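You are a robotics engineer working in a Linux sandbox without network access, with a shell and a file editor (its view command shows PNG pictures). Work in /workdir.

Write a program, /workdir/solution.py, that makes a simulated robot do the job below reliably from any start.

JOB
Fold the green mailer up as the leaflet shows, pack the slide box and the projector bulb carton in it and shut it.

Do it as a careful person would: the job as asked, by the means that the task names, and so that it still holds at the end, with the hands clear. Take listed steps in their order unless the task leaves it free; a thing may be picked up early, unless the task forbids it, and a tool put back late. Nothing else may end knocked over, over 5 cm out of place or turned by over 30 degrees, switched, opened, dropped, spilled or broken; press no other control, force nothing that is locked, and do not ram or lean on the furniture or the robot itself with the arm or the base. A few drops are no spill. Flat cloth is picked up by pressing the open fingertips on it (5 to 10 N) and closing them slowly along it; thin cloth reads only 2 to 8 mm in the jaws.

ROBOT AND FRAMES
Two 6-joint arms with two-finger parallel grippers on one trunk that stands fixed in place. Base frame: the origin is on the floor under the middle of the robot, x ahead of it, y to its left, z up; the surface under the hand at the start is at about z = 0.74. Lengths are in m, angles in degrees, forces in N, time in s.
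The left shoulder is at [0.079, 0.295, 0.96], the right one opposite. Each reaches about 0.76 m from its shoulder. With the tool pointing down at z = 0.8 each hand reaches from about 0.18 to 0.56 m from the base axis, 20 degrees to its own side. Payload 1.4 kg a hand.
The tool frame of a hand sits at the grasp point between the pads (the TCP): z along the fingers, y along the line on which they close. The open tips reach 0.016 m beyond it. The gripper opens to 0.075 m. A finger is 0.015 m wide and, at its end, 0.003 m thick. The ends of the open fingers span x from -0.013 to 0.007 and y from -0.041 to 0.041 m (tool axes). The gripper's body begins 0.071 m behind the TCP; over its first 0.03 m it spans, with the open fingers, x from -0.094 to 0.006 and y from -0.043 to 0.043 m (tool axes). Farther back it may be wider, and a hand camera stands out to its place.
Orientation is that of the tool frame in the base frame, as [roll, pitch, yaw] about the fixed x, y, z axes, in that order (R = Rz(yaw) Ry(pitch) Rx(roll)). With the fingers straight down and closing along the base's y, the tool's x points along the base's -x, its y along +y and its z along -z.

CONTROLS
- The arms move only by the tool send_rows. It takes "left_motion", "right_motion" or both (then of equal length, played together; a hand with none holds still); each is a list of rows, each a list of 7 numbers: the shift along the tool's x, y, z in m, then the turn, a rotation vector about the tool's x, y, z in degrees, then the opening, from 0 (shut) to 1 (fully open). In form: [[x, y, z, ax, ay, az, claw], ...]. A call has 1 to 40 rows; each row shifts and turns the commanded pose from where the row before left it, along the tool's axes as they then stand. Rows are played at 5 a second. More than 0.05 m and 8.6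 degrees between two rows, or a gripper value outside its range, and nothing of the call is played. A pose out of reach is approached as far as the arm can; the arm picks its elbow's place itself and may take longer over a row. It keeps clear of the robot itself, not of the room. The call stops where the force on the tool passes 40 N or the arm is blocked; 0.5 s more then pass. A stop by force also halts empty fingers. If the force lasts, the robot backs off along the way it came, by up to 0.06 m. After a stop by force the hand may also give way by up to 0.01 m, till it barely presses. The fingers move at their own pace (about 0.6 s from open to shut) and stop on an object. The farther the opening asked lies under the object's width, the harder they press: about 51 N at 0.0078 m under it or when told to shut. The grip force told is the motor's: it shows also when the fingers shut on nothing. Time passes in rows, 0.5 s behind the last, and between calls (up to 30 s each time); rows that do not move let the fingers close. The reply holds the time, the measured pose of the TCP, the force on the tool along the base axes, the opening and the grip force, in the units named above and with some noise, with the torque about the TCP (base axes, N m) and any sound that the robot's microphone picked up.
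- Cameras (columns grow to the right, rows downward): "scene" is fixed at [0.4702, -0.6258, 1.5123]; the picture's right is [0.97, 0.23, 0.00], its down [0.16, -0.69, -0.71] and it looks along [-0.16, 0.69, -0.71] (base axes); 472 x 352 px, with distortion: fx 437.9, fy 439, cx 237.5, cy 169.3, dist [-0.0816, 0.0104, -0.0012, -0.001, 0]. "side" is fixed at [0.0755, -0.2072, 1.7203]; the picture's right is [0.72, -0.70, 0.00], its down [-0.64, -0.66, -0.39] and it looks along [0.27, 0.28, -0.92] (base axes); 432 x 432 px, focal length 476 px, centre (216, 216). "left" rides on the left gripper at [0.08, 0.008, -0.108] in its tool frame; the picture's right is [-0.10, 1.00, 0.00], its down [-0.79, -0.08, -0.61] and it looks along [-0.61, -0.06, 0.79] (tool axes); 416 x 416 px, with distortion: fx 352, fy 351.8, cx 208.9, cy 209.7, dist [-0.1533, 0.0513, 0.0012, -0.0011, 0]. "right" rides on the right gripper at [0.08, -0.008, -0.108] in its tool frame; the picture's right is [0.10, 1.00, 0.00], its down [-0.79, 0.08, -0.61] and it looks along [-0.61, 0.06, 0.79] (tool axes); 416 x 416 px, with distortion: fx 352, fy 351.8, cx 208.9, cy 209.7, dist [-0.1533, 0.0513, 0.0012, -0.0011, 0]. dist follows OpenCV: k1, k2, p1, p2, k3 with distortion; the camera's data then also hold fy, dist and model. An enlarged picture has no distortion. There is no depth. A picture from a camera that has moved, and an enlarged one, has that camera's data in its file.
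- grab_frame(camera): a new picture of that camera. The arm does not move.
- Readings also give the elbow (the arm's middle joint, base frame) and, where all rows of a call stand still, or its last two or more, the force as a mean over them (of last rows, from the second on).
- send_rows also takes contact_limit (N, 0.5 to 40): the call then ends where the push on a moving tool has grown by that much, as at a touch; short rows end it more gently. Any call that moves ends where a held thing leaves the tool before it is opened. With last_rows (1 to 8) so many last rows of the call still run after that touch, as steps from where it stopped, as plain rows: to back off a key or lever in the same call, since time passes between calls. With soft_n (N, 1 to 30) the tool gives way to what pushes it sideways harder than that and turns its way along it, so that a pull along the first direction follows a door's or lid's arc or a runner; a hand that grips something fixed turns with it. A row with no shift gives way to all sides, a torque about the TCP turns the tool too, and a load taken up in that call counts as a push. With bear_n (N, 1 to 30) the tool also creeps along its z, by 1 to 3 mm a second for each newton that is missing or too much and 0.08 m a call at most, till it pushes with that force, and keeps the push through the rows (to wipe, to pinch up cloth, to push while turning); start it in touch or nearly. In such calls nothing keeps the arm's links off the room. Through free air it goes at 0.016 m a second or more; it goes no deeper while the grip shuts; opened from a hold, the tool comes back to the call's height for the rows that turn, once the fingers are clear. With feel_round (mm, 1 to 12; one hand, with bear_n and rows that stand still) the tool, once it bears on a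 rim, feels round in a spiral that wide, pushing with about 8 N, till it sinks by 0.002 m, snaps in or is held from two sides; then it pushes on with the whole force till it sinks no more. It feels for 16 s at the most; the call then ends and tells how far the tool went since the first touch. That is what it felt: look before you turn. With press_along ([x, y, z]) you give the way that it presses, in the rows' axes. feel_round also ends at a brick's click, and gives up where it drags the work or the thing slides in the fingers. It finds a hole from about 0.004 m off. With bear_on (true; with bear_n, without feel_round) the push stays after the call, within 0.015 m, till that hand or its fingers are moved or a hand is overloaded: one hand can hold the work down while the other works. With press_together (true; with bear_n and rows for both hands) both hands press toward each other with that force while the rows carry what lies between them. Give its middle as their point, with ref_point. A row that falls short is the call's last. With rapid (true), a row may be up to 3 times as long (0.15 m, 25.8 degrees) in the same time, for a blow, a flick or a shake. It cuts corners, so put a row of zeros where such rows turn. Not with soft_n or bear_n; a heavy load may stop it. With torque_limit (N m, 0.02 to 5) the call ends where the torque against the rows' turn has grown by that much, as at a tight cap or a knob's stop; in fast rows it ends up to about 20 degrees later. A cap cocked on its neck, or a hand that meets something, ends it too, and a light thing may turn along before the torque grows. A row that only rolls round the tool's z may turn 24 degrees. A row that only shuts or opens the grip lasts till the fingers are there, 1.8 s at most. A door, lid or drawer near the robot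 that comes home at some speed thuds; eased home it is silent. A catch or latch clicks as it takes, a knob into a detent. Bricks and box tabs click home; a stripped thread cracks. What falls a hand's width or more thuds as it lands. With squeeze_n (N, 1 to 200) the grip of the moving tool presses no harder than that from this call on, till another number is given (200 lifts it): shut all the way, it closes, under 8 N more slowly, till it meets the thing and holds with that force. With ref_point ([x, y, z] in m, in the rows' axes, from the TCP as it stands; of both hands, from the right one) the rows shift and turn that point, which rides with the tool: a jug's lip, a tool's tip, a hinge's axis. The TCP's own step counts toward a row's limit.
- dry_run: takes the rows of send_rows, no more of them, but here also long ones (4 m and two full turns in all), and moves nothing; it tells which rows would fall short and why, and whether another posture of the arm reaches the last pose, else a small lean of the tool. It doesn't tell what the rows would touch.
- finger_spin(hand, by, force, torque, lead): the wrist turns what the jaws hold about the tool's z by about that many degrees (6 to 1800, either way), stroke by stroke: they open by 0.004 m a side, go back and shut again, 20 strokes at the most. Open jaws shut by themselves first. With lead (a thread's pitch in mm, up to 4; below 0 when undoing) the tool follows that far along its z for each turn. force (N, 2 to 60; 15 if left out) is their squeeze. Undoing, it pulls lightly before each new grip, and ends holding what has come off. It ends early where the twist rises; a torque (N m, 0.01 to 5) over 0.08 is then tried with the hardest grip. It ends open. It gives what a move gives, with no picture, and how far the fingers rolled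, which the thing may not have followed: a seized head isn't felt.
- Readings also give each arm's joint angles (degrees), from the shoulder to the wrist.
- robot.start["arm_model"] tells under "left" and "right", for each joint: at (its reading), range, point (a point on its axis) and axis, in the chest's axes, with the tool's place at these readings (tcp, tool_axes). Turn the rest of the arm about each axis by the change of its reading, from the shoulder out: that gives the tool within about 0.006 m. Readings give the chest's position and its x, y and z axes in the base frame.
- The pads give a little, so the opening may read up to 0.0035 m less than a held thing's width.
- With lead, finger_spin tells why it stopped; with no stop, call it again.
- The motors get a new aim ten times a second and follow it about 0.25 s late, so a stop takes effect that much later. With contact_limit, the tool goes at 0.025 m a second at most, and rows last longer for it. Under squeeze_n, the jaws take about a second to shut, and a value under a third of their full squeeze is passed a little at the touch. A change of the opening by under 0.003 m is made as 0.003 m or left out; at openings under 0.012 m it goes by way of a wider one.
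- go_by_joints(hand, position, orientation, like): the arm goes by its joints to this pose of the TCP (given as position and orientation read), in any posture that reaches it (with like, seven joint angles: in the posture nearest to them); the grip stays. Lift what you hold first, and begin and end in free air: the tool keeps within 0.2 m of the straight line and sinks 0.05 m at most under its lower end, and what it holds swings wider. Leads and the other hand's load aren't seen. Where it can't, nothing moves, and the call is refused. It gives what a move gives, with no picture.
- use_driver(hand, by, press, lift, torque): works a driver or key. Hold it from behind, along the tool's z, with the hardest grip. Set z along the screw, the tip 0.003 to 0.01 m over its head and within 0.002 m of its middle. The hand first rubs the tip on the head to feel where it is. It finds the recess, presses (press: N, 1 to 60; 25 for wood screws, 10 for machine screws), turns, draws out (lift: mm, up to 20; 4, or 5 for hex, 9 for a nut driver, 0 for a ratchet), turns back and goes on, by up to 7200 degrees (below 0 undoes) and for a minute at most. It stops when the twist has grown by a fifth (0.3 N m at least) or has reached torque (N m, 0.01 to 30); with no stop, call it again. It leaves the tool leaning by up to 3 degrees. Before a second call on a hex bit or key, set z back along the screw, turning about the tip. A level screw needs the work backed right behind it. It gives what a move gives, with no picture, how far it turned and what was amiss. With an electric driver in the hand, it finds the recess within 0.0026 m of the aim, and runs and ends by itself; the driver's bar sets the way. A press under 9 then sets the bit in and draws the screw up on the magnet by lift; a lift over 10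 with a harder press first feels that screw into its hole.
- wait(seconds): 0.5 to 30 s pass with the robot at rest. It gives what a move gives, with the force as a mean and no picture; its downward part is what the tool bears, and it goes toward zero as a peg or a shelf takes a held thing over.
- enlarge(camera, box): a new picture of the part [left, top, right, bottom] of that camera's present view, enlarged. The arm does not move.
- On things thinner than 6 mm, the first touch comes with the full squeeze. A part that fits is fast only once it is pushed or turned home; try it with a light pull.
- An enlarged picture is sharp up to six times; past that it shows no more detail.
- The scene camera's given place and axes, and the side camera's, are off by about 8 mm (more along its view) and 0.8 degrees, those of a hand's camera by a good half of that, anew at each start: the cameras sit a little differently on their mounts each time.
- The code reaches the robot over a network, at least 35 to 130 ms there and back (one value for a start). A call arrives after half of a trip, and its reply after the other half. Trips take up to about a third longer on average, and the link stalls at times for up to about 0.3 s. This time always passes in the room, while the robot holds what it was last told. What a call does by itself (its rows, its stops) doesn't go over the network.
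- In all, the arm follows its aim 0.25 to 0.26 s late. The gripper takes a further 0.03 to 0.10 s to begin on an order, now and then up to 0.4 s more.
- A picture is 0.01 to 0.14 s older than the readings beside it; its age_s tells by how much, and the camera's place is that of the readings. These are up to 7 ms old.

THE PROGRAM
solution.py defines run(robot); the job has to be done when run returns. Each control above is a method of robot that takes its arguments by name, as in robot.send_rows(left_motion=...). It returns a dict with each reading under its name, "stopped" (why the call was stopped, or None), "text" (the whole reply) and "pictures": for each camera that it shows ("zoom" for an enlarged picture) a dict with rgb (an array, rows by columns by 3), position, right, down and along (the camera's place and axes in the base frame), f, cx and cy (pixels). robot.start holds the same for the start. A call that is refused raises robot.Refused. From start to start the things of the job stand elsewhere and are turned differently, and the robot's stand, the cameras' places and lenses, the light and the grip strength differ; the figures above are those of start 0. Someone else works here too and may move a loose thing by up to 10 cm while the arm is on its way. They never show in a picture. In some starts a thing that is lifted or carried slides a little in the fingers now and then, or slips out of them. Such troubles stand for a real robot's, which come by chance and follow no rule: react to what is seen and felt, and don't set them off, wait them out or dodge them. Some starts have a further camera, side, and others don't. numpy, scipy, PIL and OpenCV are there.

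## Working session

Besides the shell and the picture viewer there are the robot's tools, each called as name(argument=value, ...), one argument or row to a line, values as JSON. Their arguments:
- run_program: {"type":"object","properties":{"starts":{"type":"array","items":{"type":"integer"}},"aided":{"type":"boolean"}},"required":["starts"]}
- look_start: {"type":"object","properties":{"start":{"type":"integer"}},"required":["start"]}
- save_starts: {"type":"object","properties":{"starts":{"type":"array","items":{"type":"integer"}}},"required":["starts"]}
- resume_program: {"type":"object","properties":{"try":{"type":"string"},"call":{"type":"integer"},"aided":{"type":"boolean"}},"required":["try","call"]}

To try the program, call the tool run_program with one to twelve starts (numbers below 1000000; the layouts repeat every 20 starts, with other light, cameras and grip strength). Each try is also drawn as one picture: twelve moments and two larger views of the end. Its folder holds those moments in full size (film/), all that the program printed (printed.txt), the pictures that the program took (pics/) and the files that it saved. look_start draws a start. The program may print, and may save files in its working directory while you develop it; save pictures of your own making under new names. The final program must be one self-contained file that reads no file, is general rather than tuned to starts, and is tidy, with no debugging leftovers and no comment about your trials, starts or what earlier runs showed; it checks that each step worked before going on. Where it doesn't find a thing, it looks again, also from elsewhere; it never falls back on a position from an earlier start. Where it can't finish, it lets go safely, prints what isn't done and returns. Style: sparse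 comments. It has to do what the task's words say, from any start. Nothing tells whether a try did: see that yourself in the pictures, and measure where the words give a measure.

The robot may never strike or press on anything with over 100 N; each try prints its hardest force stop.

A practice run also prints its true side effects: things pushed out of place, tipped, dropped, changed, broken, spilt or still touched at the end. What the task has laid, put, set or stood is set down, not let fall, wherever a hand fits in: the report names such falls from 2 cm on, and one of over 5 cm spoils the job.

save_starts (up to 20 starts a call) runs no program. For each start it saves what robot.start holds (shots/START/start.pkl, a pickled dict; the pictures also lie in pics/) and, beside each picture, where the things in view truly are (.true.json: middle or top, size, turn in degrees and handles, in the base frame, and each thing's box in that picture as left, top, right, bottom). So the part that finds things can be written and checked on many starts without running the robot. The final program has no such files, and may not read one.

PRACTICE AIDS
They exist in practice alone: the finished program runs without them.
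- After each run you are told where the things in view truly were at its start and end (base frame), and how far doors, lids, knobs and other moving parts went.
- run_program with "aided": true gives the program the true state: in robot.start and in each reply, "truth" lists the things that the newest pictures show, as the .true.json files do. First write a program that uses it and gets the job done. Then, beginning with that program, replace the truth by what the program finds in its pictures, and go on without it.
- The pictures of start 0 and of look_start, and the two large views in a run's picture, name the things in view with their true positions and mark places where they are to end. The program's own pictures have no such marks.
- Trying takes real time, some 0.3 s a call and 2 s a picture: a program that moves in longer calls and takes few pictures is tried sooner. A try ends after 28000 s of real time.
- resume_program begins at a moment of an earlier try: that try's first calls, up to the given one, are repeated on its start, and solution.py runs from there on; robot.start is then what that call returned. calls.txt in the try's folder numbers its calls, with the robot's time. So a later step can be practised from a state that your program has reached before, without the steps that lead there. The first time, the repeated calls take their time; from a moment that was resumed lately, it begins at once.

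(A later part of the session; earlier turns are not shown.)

```bash
cd /workdir; ls; cat exp.py
```

```text
b.sh
cal1.py
cal2.py
cal3.py
clr.py
d1.py
d10.py
d2.py
d3.py
d4.py
d5.py
d6.py
d7.py
d8.py
d9.py
dev.py
dry1.py
dry2.py
dry3.py
dry4.py
exp.py
fr1.py
fr2.py
g1.py
lay.py
mont.py
opt.py
pics
plot.py
pre.py
runs
shots
show.sh
solution.py
src
start0
t1.py
v


def said():
    return [l for l in JOB.arms.now["text"].split("\n") if not l.startswith(("left_", "right_", "time", "chest")) and 'joints allow' not in l]


def sideang(side):
    s = said()
    RB.grab_frame(camera='side')
    A = true_angles()
    if f'{side} top' not in A:
        RB.grab_frame(camera=side)
        A.update(true_angles())
    return ' '.join(str(A.get(f'{side} {n}', -99)) for n in ('outer', 'top', 'inner')) + (str(s) if s else '')


def plumb(self, side="left"):
    self.move("right", self.point("right", (-20, 200, 100), lean(20)))
    self.see()
    for wall, end, r, d, near in (("back", 1, 30, 33, 40), ("front", -1, 35, 30, 20)):
        ear, first = f"{side} {wall} ear", self.angle[wall]

        def grip(a, up=0, gap=None, push=0):
            T = panel_poses(np.eye(4), {wall: a, f"left {wall} ear": self.angle[ear]})[f"left {wall} ear"]
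            R = lean(0, near - end * (90 - a))
            return self.point(side, 1000 * at(T, mm(end * (51.7 + r), 80 + d, 0)) - up * R[:, 2], R, gap, (0, 0, -push))

        self.move(side, grip(first, 70, 0.026), grip(first))
        self.move(side, Goal(gap=0), rest=6, squeeze_n=10)
        RB.grab_frame(camera=side)
        log('pinched', side)
        self.move(side, grip(first, push=4), grip(94, push=7), rest=3, turn=4)
        RB.grab_frame(camera=side)
        log('up', side)
        self.move(side, grip(86, push=0), rest=2, turn=2)
        RB.grab_frame(camera=side)
        log('eased', side)
        self.move(side, Goal(gap=0.016), grip(86, 60), squeeze_n=200)
        self.see()
        log('free', side)


def raised(self, side="right"):
    holder = other(side)
    R = lean(42, 24)

    def finger(v, z, gap=0.0, push=(0, 0), which=-1):
        return self.point(side, (-10 if gap else -22, v, z), R, gap, (0, *push), pad(which * gap))

    self.move(side, finger(235, 40), finger(222, 7))
    self.move(holder, self.point(holder, (-22, 60, 100), lean(15, 24), 0), self.point(holder, (-22, 34, 90), lean(15, 24)))
    self.hold(holder, -15, 34, lean(15, 24), 0)

    def arc(a, r, force=0.0, gap=0.0):
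        c, s = np.cos(np.radians(a)), np.sin(np.radians(a))
        return finger(83.3 + r * c, r * s - 3, gap, np.array([-s, c]) * force)

    self.against(side, [arc(a, np.interp(a, (5, 35), (125, 116)), min(a / 30, 1.2)) for a in range(5, 106, 10)])
    print(sideang(side))
    self.against(side, [arc(80, 116), arc(55, 112), arc(40, 100), arc(40, 88, 0, 0.028)])
    self.against(side, [arc(a, 88, 1, 0.028) for a in (55, 70, 85)])
    print(sideang(side))
    for v, z, g, f in ((92, 61, 0.028, (-2, 0)), (86, 59, 0.028, (-3, -2)), (85, 55, 0.028, (-3, -4)), (85, 52, 0.028, (-2, -6))):
        self.against(side, [finger(v, z, g, f, 1)], rest=2)
        print(sideang(side), f3(self.where(side, pad(g)), 1), end=' | ')
    self.see()
    log('raised', side)


def rolled(self, side="right"):
    sweeper = other(side)
    tip = pad(self.arms[side].gap)
    self.rise(sweeper, 0.08)
    for v, z, out, f, b, h, d in ((-24, 85, 20, (0, 0), 2, 50, 5), (-26, 40, 25, (0, -1), 2, 47, 3), (-45, 18, 30, (-1, -1), 2, 45, 2), (-64, 10, 35, (-3, -1), 3, 45, 1), (-71, 8, 35, (-7, -2), 6, 47, 0), (-72, 4, 35, (-7, -6), 5, 47, 0), (-72, 4, 35, (-4, -10), 2, 47, 0)):
        self.arms.go({sweeper: self.point(sweeper, (-8, v, z), lean(out, 23), 0, (0, *f)), side: self.point(side, (-10, 85, h), lean(42, 24), None, (0, -b, -d), tip)}, step=0.012, rest=2)
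        print(sideang(side), f3(self.where(sweeper), 1), f3(self.where(side, tip), 1), end=' | ')
    self.move(side, Goal(push=0 * Z), self.point(side, (-10, 95, 85), lean(42, 24)))
    self.see()
    log('held', side)


def seat(self, side="right"):
    sweeper = other(side)
    def finger(a, v=66, off=4, f=0):
        return self.point(side, behind(1, a, 48, v, off), aimed(66, -12, 0), 0, (-f, 0, 0))

    self.move(side, self.point(side, (0, 150, 85), lean(42, 24), 0), finger(78, 150, 12), finger(78, 66, 10), step=0.02)
    self.move(side, finger(90, f=2), step=0.004, rest=4)
    self.see()
    log('pushed', side)
    self.move(side, finger(78, 66, 10), finger(78, 150, 12), self.point(side, (0, 150, 95), lean(42, 24), 0), step=0.02)
    self.see()
    log('left', side)
    R = lean(10, 24)
    self.move(side, self.point(side, (-12, 77, 85), R, 0.0), rest=5)
    self.move(side, self.point(side, (-12, 77, 72), R), step=0.005, rest=2)
    self.move(side, self.point(side, (-12, 77, 70), R, None, (0, -1, -12)), rest=2)

    print(sideang(side))
    for f in (16, 22):
        self.move(side, self.point(side, (-12, 77, 69), R, None, (0, -1, -f)), rest=2)
        print(f, sideang(side), f3(self.where(side), 1))
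    self.see()
    log('pressed', side)


Job.rolled, Job.raised, Job.plumb, Job.seat = rolled, raised, plumb, seat
Job.STAGES = Job.STAGES[:-1] + ["plumb", "raised", "rolled", "seat"]


def look(self):
    self.move("right", Goal(push=0 * Z), self.point("right", (-12, 95, 100), lean(22, 24)), self.point("right", (-12, 200, 140), lean(22, 24)))
    for c in ("scene", "side"):
        peek((0, -76, 2), 0.035, c)
        peek((0, 76, 2), 0.035, c)
    self.rise("left", 0.1)
    self.move("left", self.point("left", (-10, 190, 120), lean(20, 0, X)))
    self.see()
    log('free')
    for c in ("scene", "side"):
        peek((0, -76, 2), 0.035, c)
    self.move("left", self.point("left", (0, 60, 80), lean(10, 10, X)))
    c = RB.grab_frame(camera='left')['pictures']['left']
    for p in ((0, 76, 2), (0, 220, 2)):
        u, v = project(c, at(self.frame, mm(*p)))
        print(u, v)
        if 40 < u < 376 and 40 < v < 376:
            RB.enlarge(camera='left', box=[int(u - 40), int(v - 40), int(u + 40), int(v + 40)])


Job.look = look



def more(self, side="right"):
    sweeper = other(side)
    R = lean(3, 24)

    def both(f, b, z=14):
        self.arms.go({sweeper: self.point(sweeper, (-8, -73, z), lean(35, 23), 0, (0, -b, 0)), side: self.point(side, (-12, 77, 70), R, None, (0, -0.2 * b, -f))}, rest=3)
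        print(f, b, sideang(side), f3(self.where(side), 1), f3(self.where(sweeper), 1))

    for f, b in ((14, 2), (10, 5), (10, 8), (8, 11), (16, 11), (24, 11), (24, 4), (30, 2)):
        both(f, b)
    self.see()
    log('pressed', side)


Job.more = more



def look2(self):
    def snap(cam, p, r=35):
        c = RB.grab_frame(camera=cam)['pictures'][cam]
        u, v = project(c, at(self.frame, mm(*p)))
        print(u, v)
        if r < u < 416 - r and r < v < 416 - r:
            RB.enlarge(camera=cam, box=[int(u - r), int(v - r), int(u + r), int(v + r)])

    self.move("left", self.point("left", (0, 185, 25), lean(10, 0, X)), rest=2)
    snap('left', (0, 220, 0), 45)
    self.move("left", self.point("left", (0, 185, 100), lean(10, 0, X)), self.point("left", (35, 225, 25), lean(10, 0)), rest=2)
    snap('left', (0, 220, 0), 45)
    self.move("left", self.point("left", (35, 205, 15), lean(50, 0)), rest=2)
    snap('left', (0, 220, 0), 45)


Job.look2 = look2
```

```bash
cd /workdir; cat src/base.py src/model.py src/arms.py src/tools.py
```

```text
import re
import time

import cv2
import numpy as np
from scipy.optimize import least_squares
from scipy.spatial.transform import Rotation as Rot

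X, Y, Z = np.eye(3)
SIDES = ("left", "right")


def unit(v):
    v = np.asarray(v, float)
    return v / np.sqrt(v @ v)


def rot(axis, deg):
    x, y, z = unit(axis)
    K, a = np.array([[0, -z, y], [z, 0, -x], [-y, x, 0]]), np.radians(deg)
    return np.eye(3) + np.sin(a) * K + (1 - np.cos(a)) * K @ K


def pose(p=(0, 0, 0), R=np.eye(3)):
    T = np.eye(4)
    T[:3, :3], T[:3, 3] = R, p
    return T


def inv(T):
    return pose(-T[:3, :3].T @ T[:3, 3], T[:3, :3].T)


def at(T, p):
    return np.asarray(p, float) @ T[:3, :3].T + T[:3, 3]


def about(point, axis, deg):
    R = rot(axis, deg)
    return pose(point - R @ np.asarray(point, float), R)


def turn_of(R):
    return Rot.from_matrix(R).as_rotvec(degrees=True)


def axes(z, y):
    """Tool orientation with the fingers along z, closing as nearly along y as they can."""
    z = unit(z)
    x = unit(np.cross(y, z))
    return np.column_stack([x, np.cross(z, x), z])


def blend(A, B, s):
    R = A[:3, :3] @ Rot.from_rotvec(s * turn_of(A[:3, :3].T @ B[:3, :3]), degrees=True).as_matrix()
    return pose(A[:3, 3] + s * (B[:3, 3] - A[:3, 3]), R)


def swing(a, b, axis):
    """The angle about axis that takes a toward b."""
    return np.degrees(np.arctan2(np.cross(a, b) @ axis, a @ b - (a @ axis) * (b @ axis)))


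class Kin:
    """One arm's kinematics in the base frame."""

    def __init__(self, model, chest):
        use = [0, 1, 3, 4, 5, 6]
        self.q0 = np.array(model["at"])[use]
        self.lo, self.hi = np.array(model["range"])[use].T
        self.point = p = np.array(model["point"])[use] + chest
        self.axis = a = np.array([unit(model["axis"][i]) for i in use])
        self.tool = pose(np.add(model["tcp"], chest), Rot.from_matrix(np.array(model["tool_axes"]).T).as_matrix())
        self.wrist = p[5] + (p[4] - p[5]) @ a[5] * a[5]

    def chain(self, q):
        """The tool's pose, and each joint's place and axis."""
        R, t, points, spins = np.eye(3), np.zeros(3), [], []
        for a, p, d in zip(self.axis, self.point, q - self.q0):
            points.append(R @ p + t)
            spins.append(R @ a)
            J = rot(a, d)
            R, t = R @ J, t + R @ (p - J @ p)
        return pose(t, R) @ self.tool, np.array(points), np.array(spins)

    def solve(self, T):
        """Joint angles for the pose T, and the degrees to spare at the tightest joint (below 0: out of reach)."""
        p, a, w = self.point, self.axis, self.wrist
        D = T @ inv(self.tool)
        pan = swing(w - p[0], at(D, w) - p[0], a[0])
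        D = about(p[0], a[0], -pan) @ D
        roll = D[:3, :3] @ a[5]
        bend = np.degrees(np.arccos(np.clip(roll @ a[1], -1, 1)) - np.arccos(a[5] @ a[1])) * np.sign(np.cross(a[1], a[5]) @ a[4])
        pitch = swing(rot(a[4], bend) @ a[5], roll, a[1])
        spin = swing(a[4], (rot(a[1], pitch) @ rot(a[4], bend)).T @ D[:3, :3] @ a[4], a[5])
        upper, fore = p[2] - p[1], p[3] - p[2]
        span = at(D, w) - rot(a[1], pitch) @ (w - p[3]) - p[1]
        cosine = (span @ span - upper @ upper - fore @ fore) / (2 * np.linalg.norm(upper) * np.linalg.norm(fore))
        elbow = np.degrees(np.arccos(np.clip(cosine, -1, 1))) - swing(upper, fore, a[1])
        lift = swing(upper + rot(a[1], elbow) @ fore, span, a[1])
        q = (self.q0 + [pan, lift, elbow, pitch - lift - elbow, bend, spin] + 180) % 360 - 180
        return q, min((q - self.lo).min(), (self.hi - q).min(), 200 * (0.99 - cosine))


def mm(*v):
    return np.array(v, float) / 1000


HALF = 0.0015


def blank():
    """The mailer's panels as name: (parent, hinge point, hinge axis, outline). Its x points to the lid, its y to the left."""
    def both(*half):
        return mm(*half, *[(u, -v) for u, v in half[::-1]])

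    panels = {
        "base": (None, None, None, both((-51.7, 83.3), (51.7, 83.3))),
        "front": ("base", mm(-51.7, 0, 0), Y, both((-106.3, 0.1), (-109.2, 7.1), (-116.3, 10), (-116.3, 80), (-51.7, 80))),
        "back": ("base", mm(51.7, 0, 0), -Y, both((51.7, 80), (116.7, 80))),
        "lid": ("back", mm(116.7, 0, 0), -Y, both((116.7, 72), (216.5, 72))),
        "tuck": ("lid", mm(216.5, 0, 0), -Y, both((216.5, 67.5), (254.6, 67.5), (264.6, 64.8), (271.9, 57.5), (274.6, 47.5))),
    }
    ear = [(54.8, 80), (54.8, 123.6), (58.5, 127.2), (98.7, 127.2), (113, 101.7), (113.5, 80)]
    wing = [(119.5, 72), (122, 84.3), (126.8, 96.5), (134, 106.6), (145.4, 116.7), (161.6, 128), (190, 128), (208.5, 72)]
    for side, s in (("left", 1), ("right", -1)):
        for name, parent, hinge, outline in (
                ("front ear", "front", 80, [(-u, v) for u, v in ear]),
                ("back ear", "back", 80, ear),
                ("wing", "lid", 72, wing),
                ("outer", "base", 83.3, [(-53, 83.3), (-53, 148.3), (53, 148.3), (53, 83.3)]),
                ("top", side + " outer", 148.3, [(-48.8, 148.3), (-48.7, 155.3), (48.7, 155.3), (48.8, 148.3)]),
                ("inner", side + " top", 155.3, [(-48.7, 155.3), (-46, 218.3), (46, 218.3), (48.7, 155.3)])):
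            panels[side + " " + name] = (parent, mm(0, s * hinge, 0), s * X, mm(*outline) * [1, s])
    return panels


PANELS = blank()
CREASES = list(PANELS)[1:]


def panel_poses(frame, angle):
    out = {"base": frame}
    for name in CREASES:
        parent, point, axis, _ = PANELS[name]
        out[name] = out[parent] @ about(point, axis, angle[name]) if angle.get(name) else out[parent]
    return out


STIFF = np.array([80.0, 80, 80, 10, 10, 10])
FLEX = np.array([0, 0.01, 0.16, 0.33, 0, 0])
SLACK = np.array([0.13, 0.36, 0.16, 0.2, 0.23, 0.17])
FULL = 0.075
TIP = mm(0, 0, 16)


class Trouble(Exception):
    pass


class Arm:
    """One arm: turns true poses into commands, and readings into true poses."""

    def __init__(self, side, start):
        self.side = side
        self.kin = Kin(start["arm_model"][side], np.array(start["chest position"]))
        self.offset, self.mount = np.zeros(6), np.eye(4)
        self.update(start)
        self.gap, self.cmd, self.adrift = self.opening, self.read, False
        self.resync()

    def resync(self):
        self.push, self.way = np.zeros((2, 6))
        self.aim = self.true()
        self.aim_q = self.kin.solve(self.aim)[0]

    def update(self, reply):
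        s = self.side
        self.read = pose(reply[s + "_position"], Rot.from_euler("xyz", reply[s + "_orientation"], degrees=True).as_matrix())
        self.q = self.kin.solve(self.read)[0]
        self.force = np.array(reply.get(s + "_mean force", reply[s + "_contact_force"]))
        self.opening = reply[s + "_finger_gap"]

    def torques(self, q, push):
        """Joint torques from the arm's weight, and from a push: a force and a torque at the TCP."""
        F, p, a = self.kin.chain(q)
        centres = np.array([p[0], (p[1] + p[2]) / 2, (p[2] + p[3]) / 2, p[4], p[5], at(F, [-0.04, 0, -0.08])])
        weights = 9.81 * np.array([0, 1.2, 1.0, 0.5, 0.4, 0.7])
        moment = np.cumsum((weights[:, None] * centres)[::-1], 0)[::-1] - np.cumsum(weights[::-1])[::-1, None] * p
        return (a * np.cross(moment, -Z)).sum(1), np.cross(a, F[:3, 3] - p) @ push[:3] + a @ push[3:]

    def true_q(self):
        return self.q + self.offset + FLEX * np.subtract(*self.torques(self.q, self.push))

    def true(self):
        return self.kin.chain(self.true_q())[0]

    def order(self, T, gap, push, tip):
        """The command that takes the tool to the true pose T, where it pushes with that force. At the end of its reach it leans about its tip."""
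        for leaned in range(16):
            q, spare = self.kin.solve(T)
            way = np.clip(self.way + (q - self.aim_q) / 0.08, -1, 1)
            weight, load = self.torques(q, push)
            cmd = self.kin.chain(q - self.offset - FLEX * (weight - load) + np.degrees(load / STIFF) + SLACK * way)[0]
            if spare > -3 and self.kin.solve(cmd)[1] > 1.5:
                break
            T = about(at(T, tip), np.cross(T[:3, 2], (at(T, -10 * TIP) - self.kin.point[0]) * [1, 1, 0]), 1) @ T
        else:
            raise Trouble(f"the {self.side} hand cannot reach {T[:3, 3].round(3)} ({q.round()})")
        if leaned: print(f'~{leaned}', end=' ')
        self.aim, self.aim_q, self.way, self.gap, self.push = T, q, way, gap, push
        return cmd, float(np.clip(gap / FULL, 0, 1))

    def relative(self, orders):
        rows = []
        for cmd, claw in orders:
            D, self.cmd = inv(self.cmd) @ cmd, cmd
            rows.append([*map(float, D[:3, 3]), *map(float, turn_of(D[:3, :3])), claw])
        return rows


class Goal:
    """A tool pose, an opening and a push; what is None stays. The tool's point tip goes there in a line, and bears the push."""

    def __init__(self, T=None, gap=None, push=None, tip=TIP, twist=0.0):
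        self.T, self.gap, self.push, self.tip, self.twist = T, gap, push, tip, twist


class Arms:
    def __init__(self, robot):
        self.robot, self.now = robot, robot.start
        self.arm = {s: Arm(s, robot.start) for s in SIDES}

    def __getitem__(self, side):
        return self.arm[side]

    def take(self, reply):
        self.now = reply
        for a in self.arm.values():
            a.update(reply)

    def wait(self, seconds):
        self.take(self.robot.wait(seconds=seconds))

    def go(self, paths, step=0.03, turn=7.5, rest=0, **options):
        """Moves the hands through their lists of goals, in step with each other."""
        paths = {s: p if isinstance(p, list) else [p] for s, p in paths.items()}
        rows = {s: [] for s in paths}
        for k in range(max(map(len, paths.values()))):
            legs, n = {}, 1
            for s, path in paths.items():
                a, g = self[s], path[k] if k < len(path) else Goal()
                A, B = a.aim @ pose(g.tip), (a.aim if g.T is None else g.T) @ pose(g.tip)
                push = a.push if g.push is None else np.r_[g.push, np.cross(B[:3, :3] @ g.tip, g.push) + g.twist * Z]
                legs[s] = (A, B, g.tip, np.r_[a.gap, a.push], np.r_[a.gap if g.gap is None else g.gap, push])
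                n = max(n, np.linalg.norm(B[:3, 3] - A[:3, 3]) / step, np.linalg.norm(turn_of(A[:3, :3].T @ B[:3, :3])) / turn,
                        np.linalg.norm(push - a.push) / 5)
            for f in np.linspace(0, 1, int(np.ceil(n - 1e-6)) + 1)[1:]:
                for s, (A, B, tip, old, new) in legs.items():
                    mix = old + f * (new - old)
                    rows[s].append(self[s].order(blend(A, B, f) @ pose(-tip), mix[0], mix[1:], tip))
        self.play({s: r + r[-1:] * rest for s, r in rows.items()}, **options)

    def play(self, orders, carrying=False, **options):
        """Sends the commands. Card that slips from between the fingers ends a call, which then goes on unless something is carried."""
        done = 0
        while done < len(next(iter(orders.values()))):
            rows = {s + "_motion": self[s].relative(o[done:done + 40]) for s, o in orders.items()}
            long = any(np.linalg.norm(r[:3]) > 0.049 or np.linalg.norm(r[3:6]) > 8.5 for rs in rows.values() for r in rs)
            self.take(self.robot.send_rows(**rows, **options, **({"rapid": True} if long else {})))
            why = self.now["stopped"] or next((line for line in self.now["text"].split("\n") if "short" in line), None)
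            if not why:
                done += 40
                continue
            print('STOP', why)
            row = re.search(r"row (\d+)", why)
            done += int(row[1]) if row else 40
            for s in orders:
                self[s].cmd, self[s].adrift = self[s].read, True
            if carrying or "held thing" not in why:
                for s in orders:
                    self[s].resync()
                raise Trouble(f"a move ended early: {why}")


MIRROR = np.diag([1.0, -1, 1, 1])


def other(side):
    return SIDES[1 - SIDES.index(side)]


def lean(out, near=0.0, closing=Y):
    """A left hand's orientation: from upright its wrist leans to the left by out and toward the robot by near."""
    return axes(-(rot(X, -out) @ rot(Y, -near) @ Z), closing)


def placed(p, R, tip=TIP):
    """The tool pose that has its point tip at p, which is in mm."""
    return pose(mm(*p) - R @ tip, R)


def sided(side, T):
    return T if side == "left" else MIRROR @ T @ MIRROR


def aimed(tilt, bearing=0.0, roll=0.0):
    """A left hand's orientation: the wrist is tilted from upright toward the left, and from there by bearing toward the robot.
    With no roll the fingers close in the plane of the tilt; a roll of 90 has the camera under the hand."""
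    return rot(Z, bearing) @ rot(X, -tilt) @ rot(Z, -roll) @ np.diag([-1.0, 1, -1])
```

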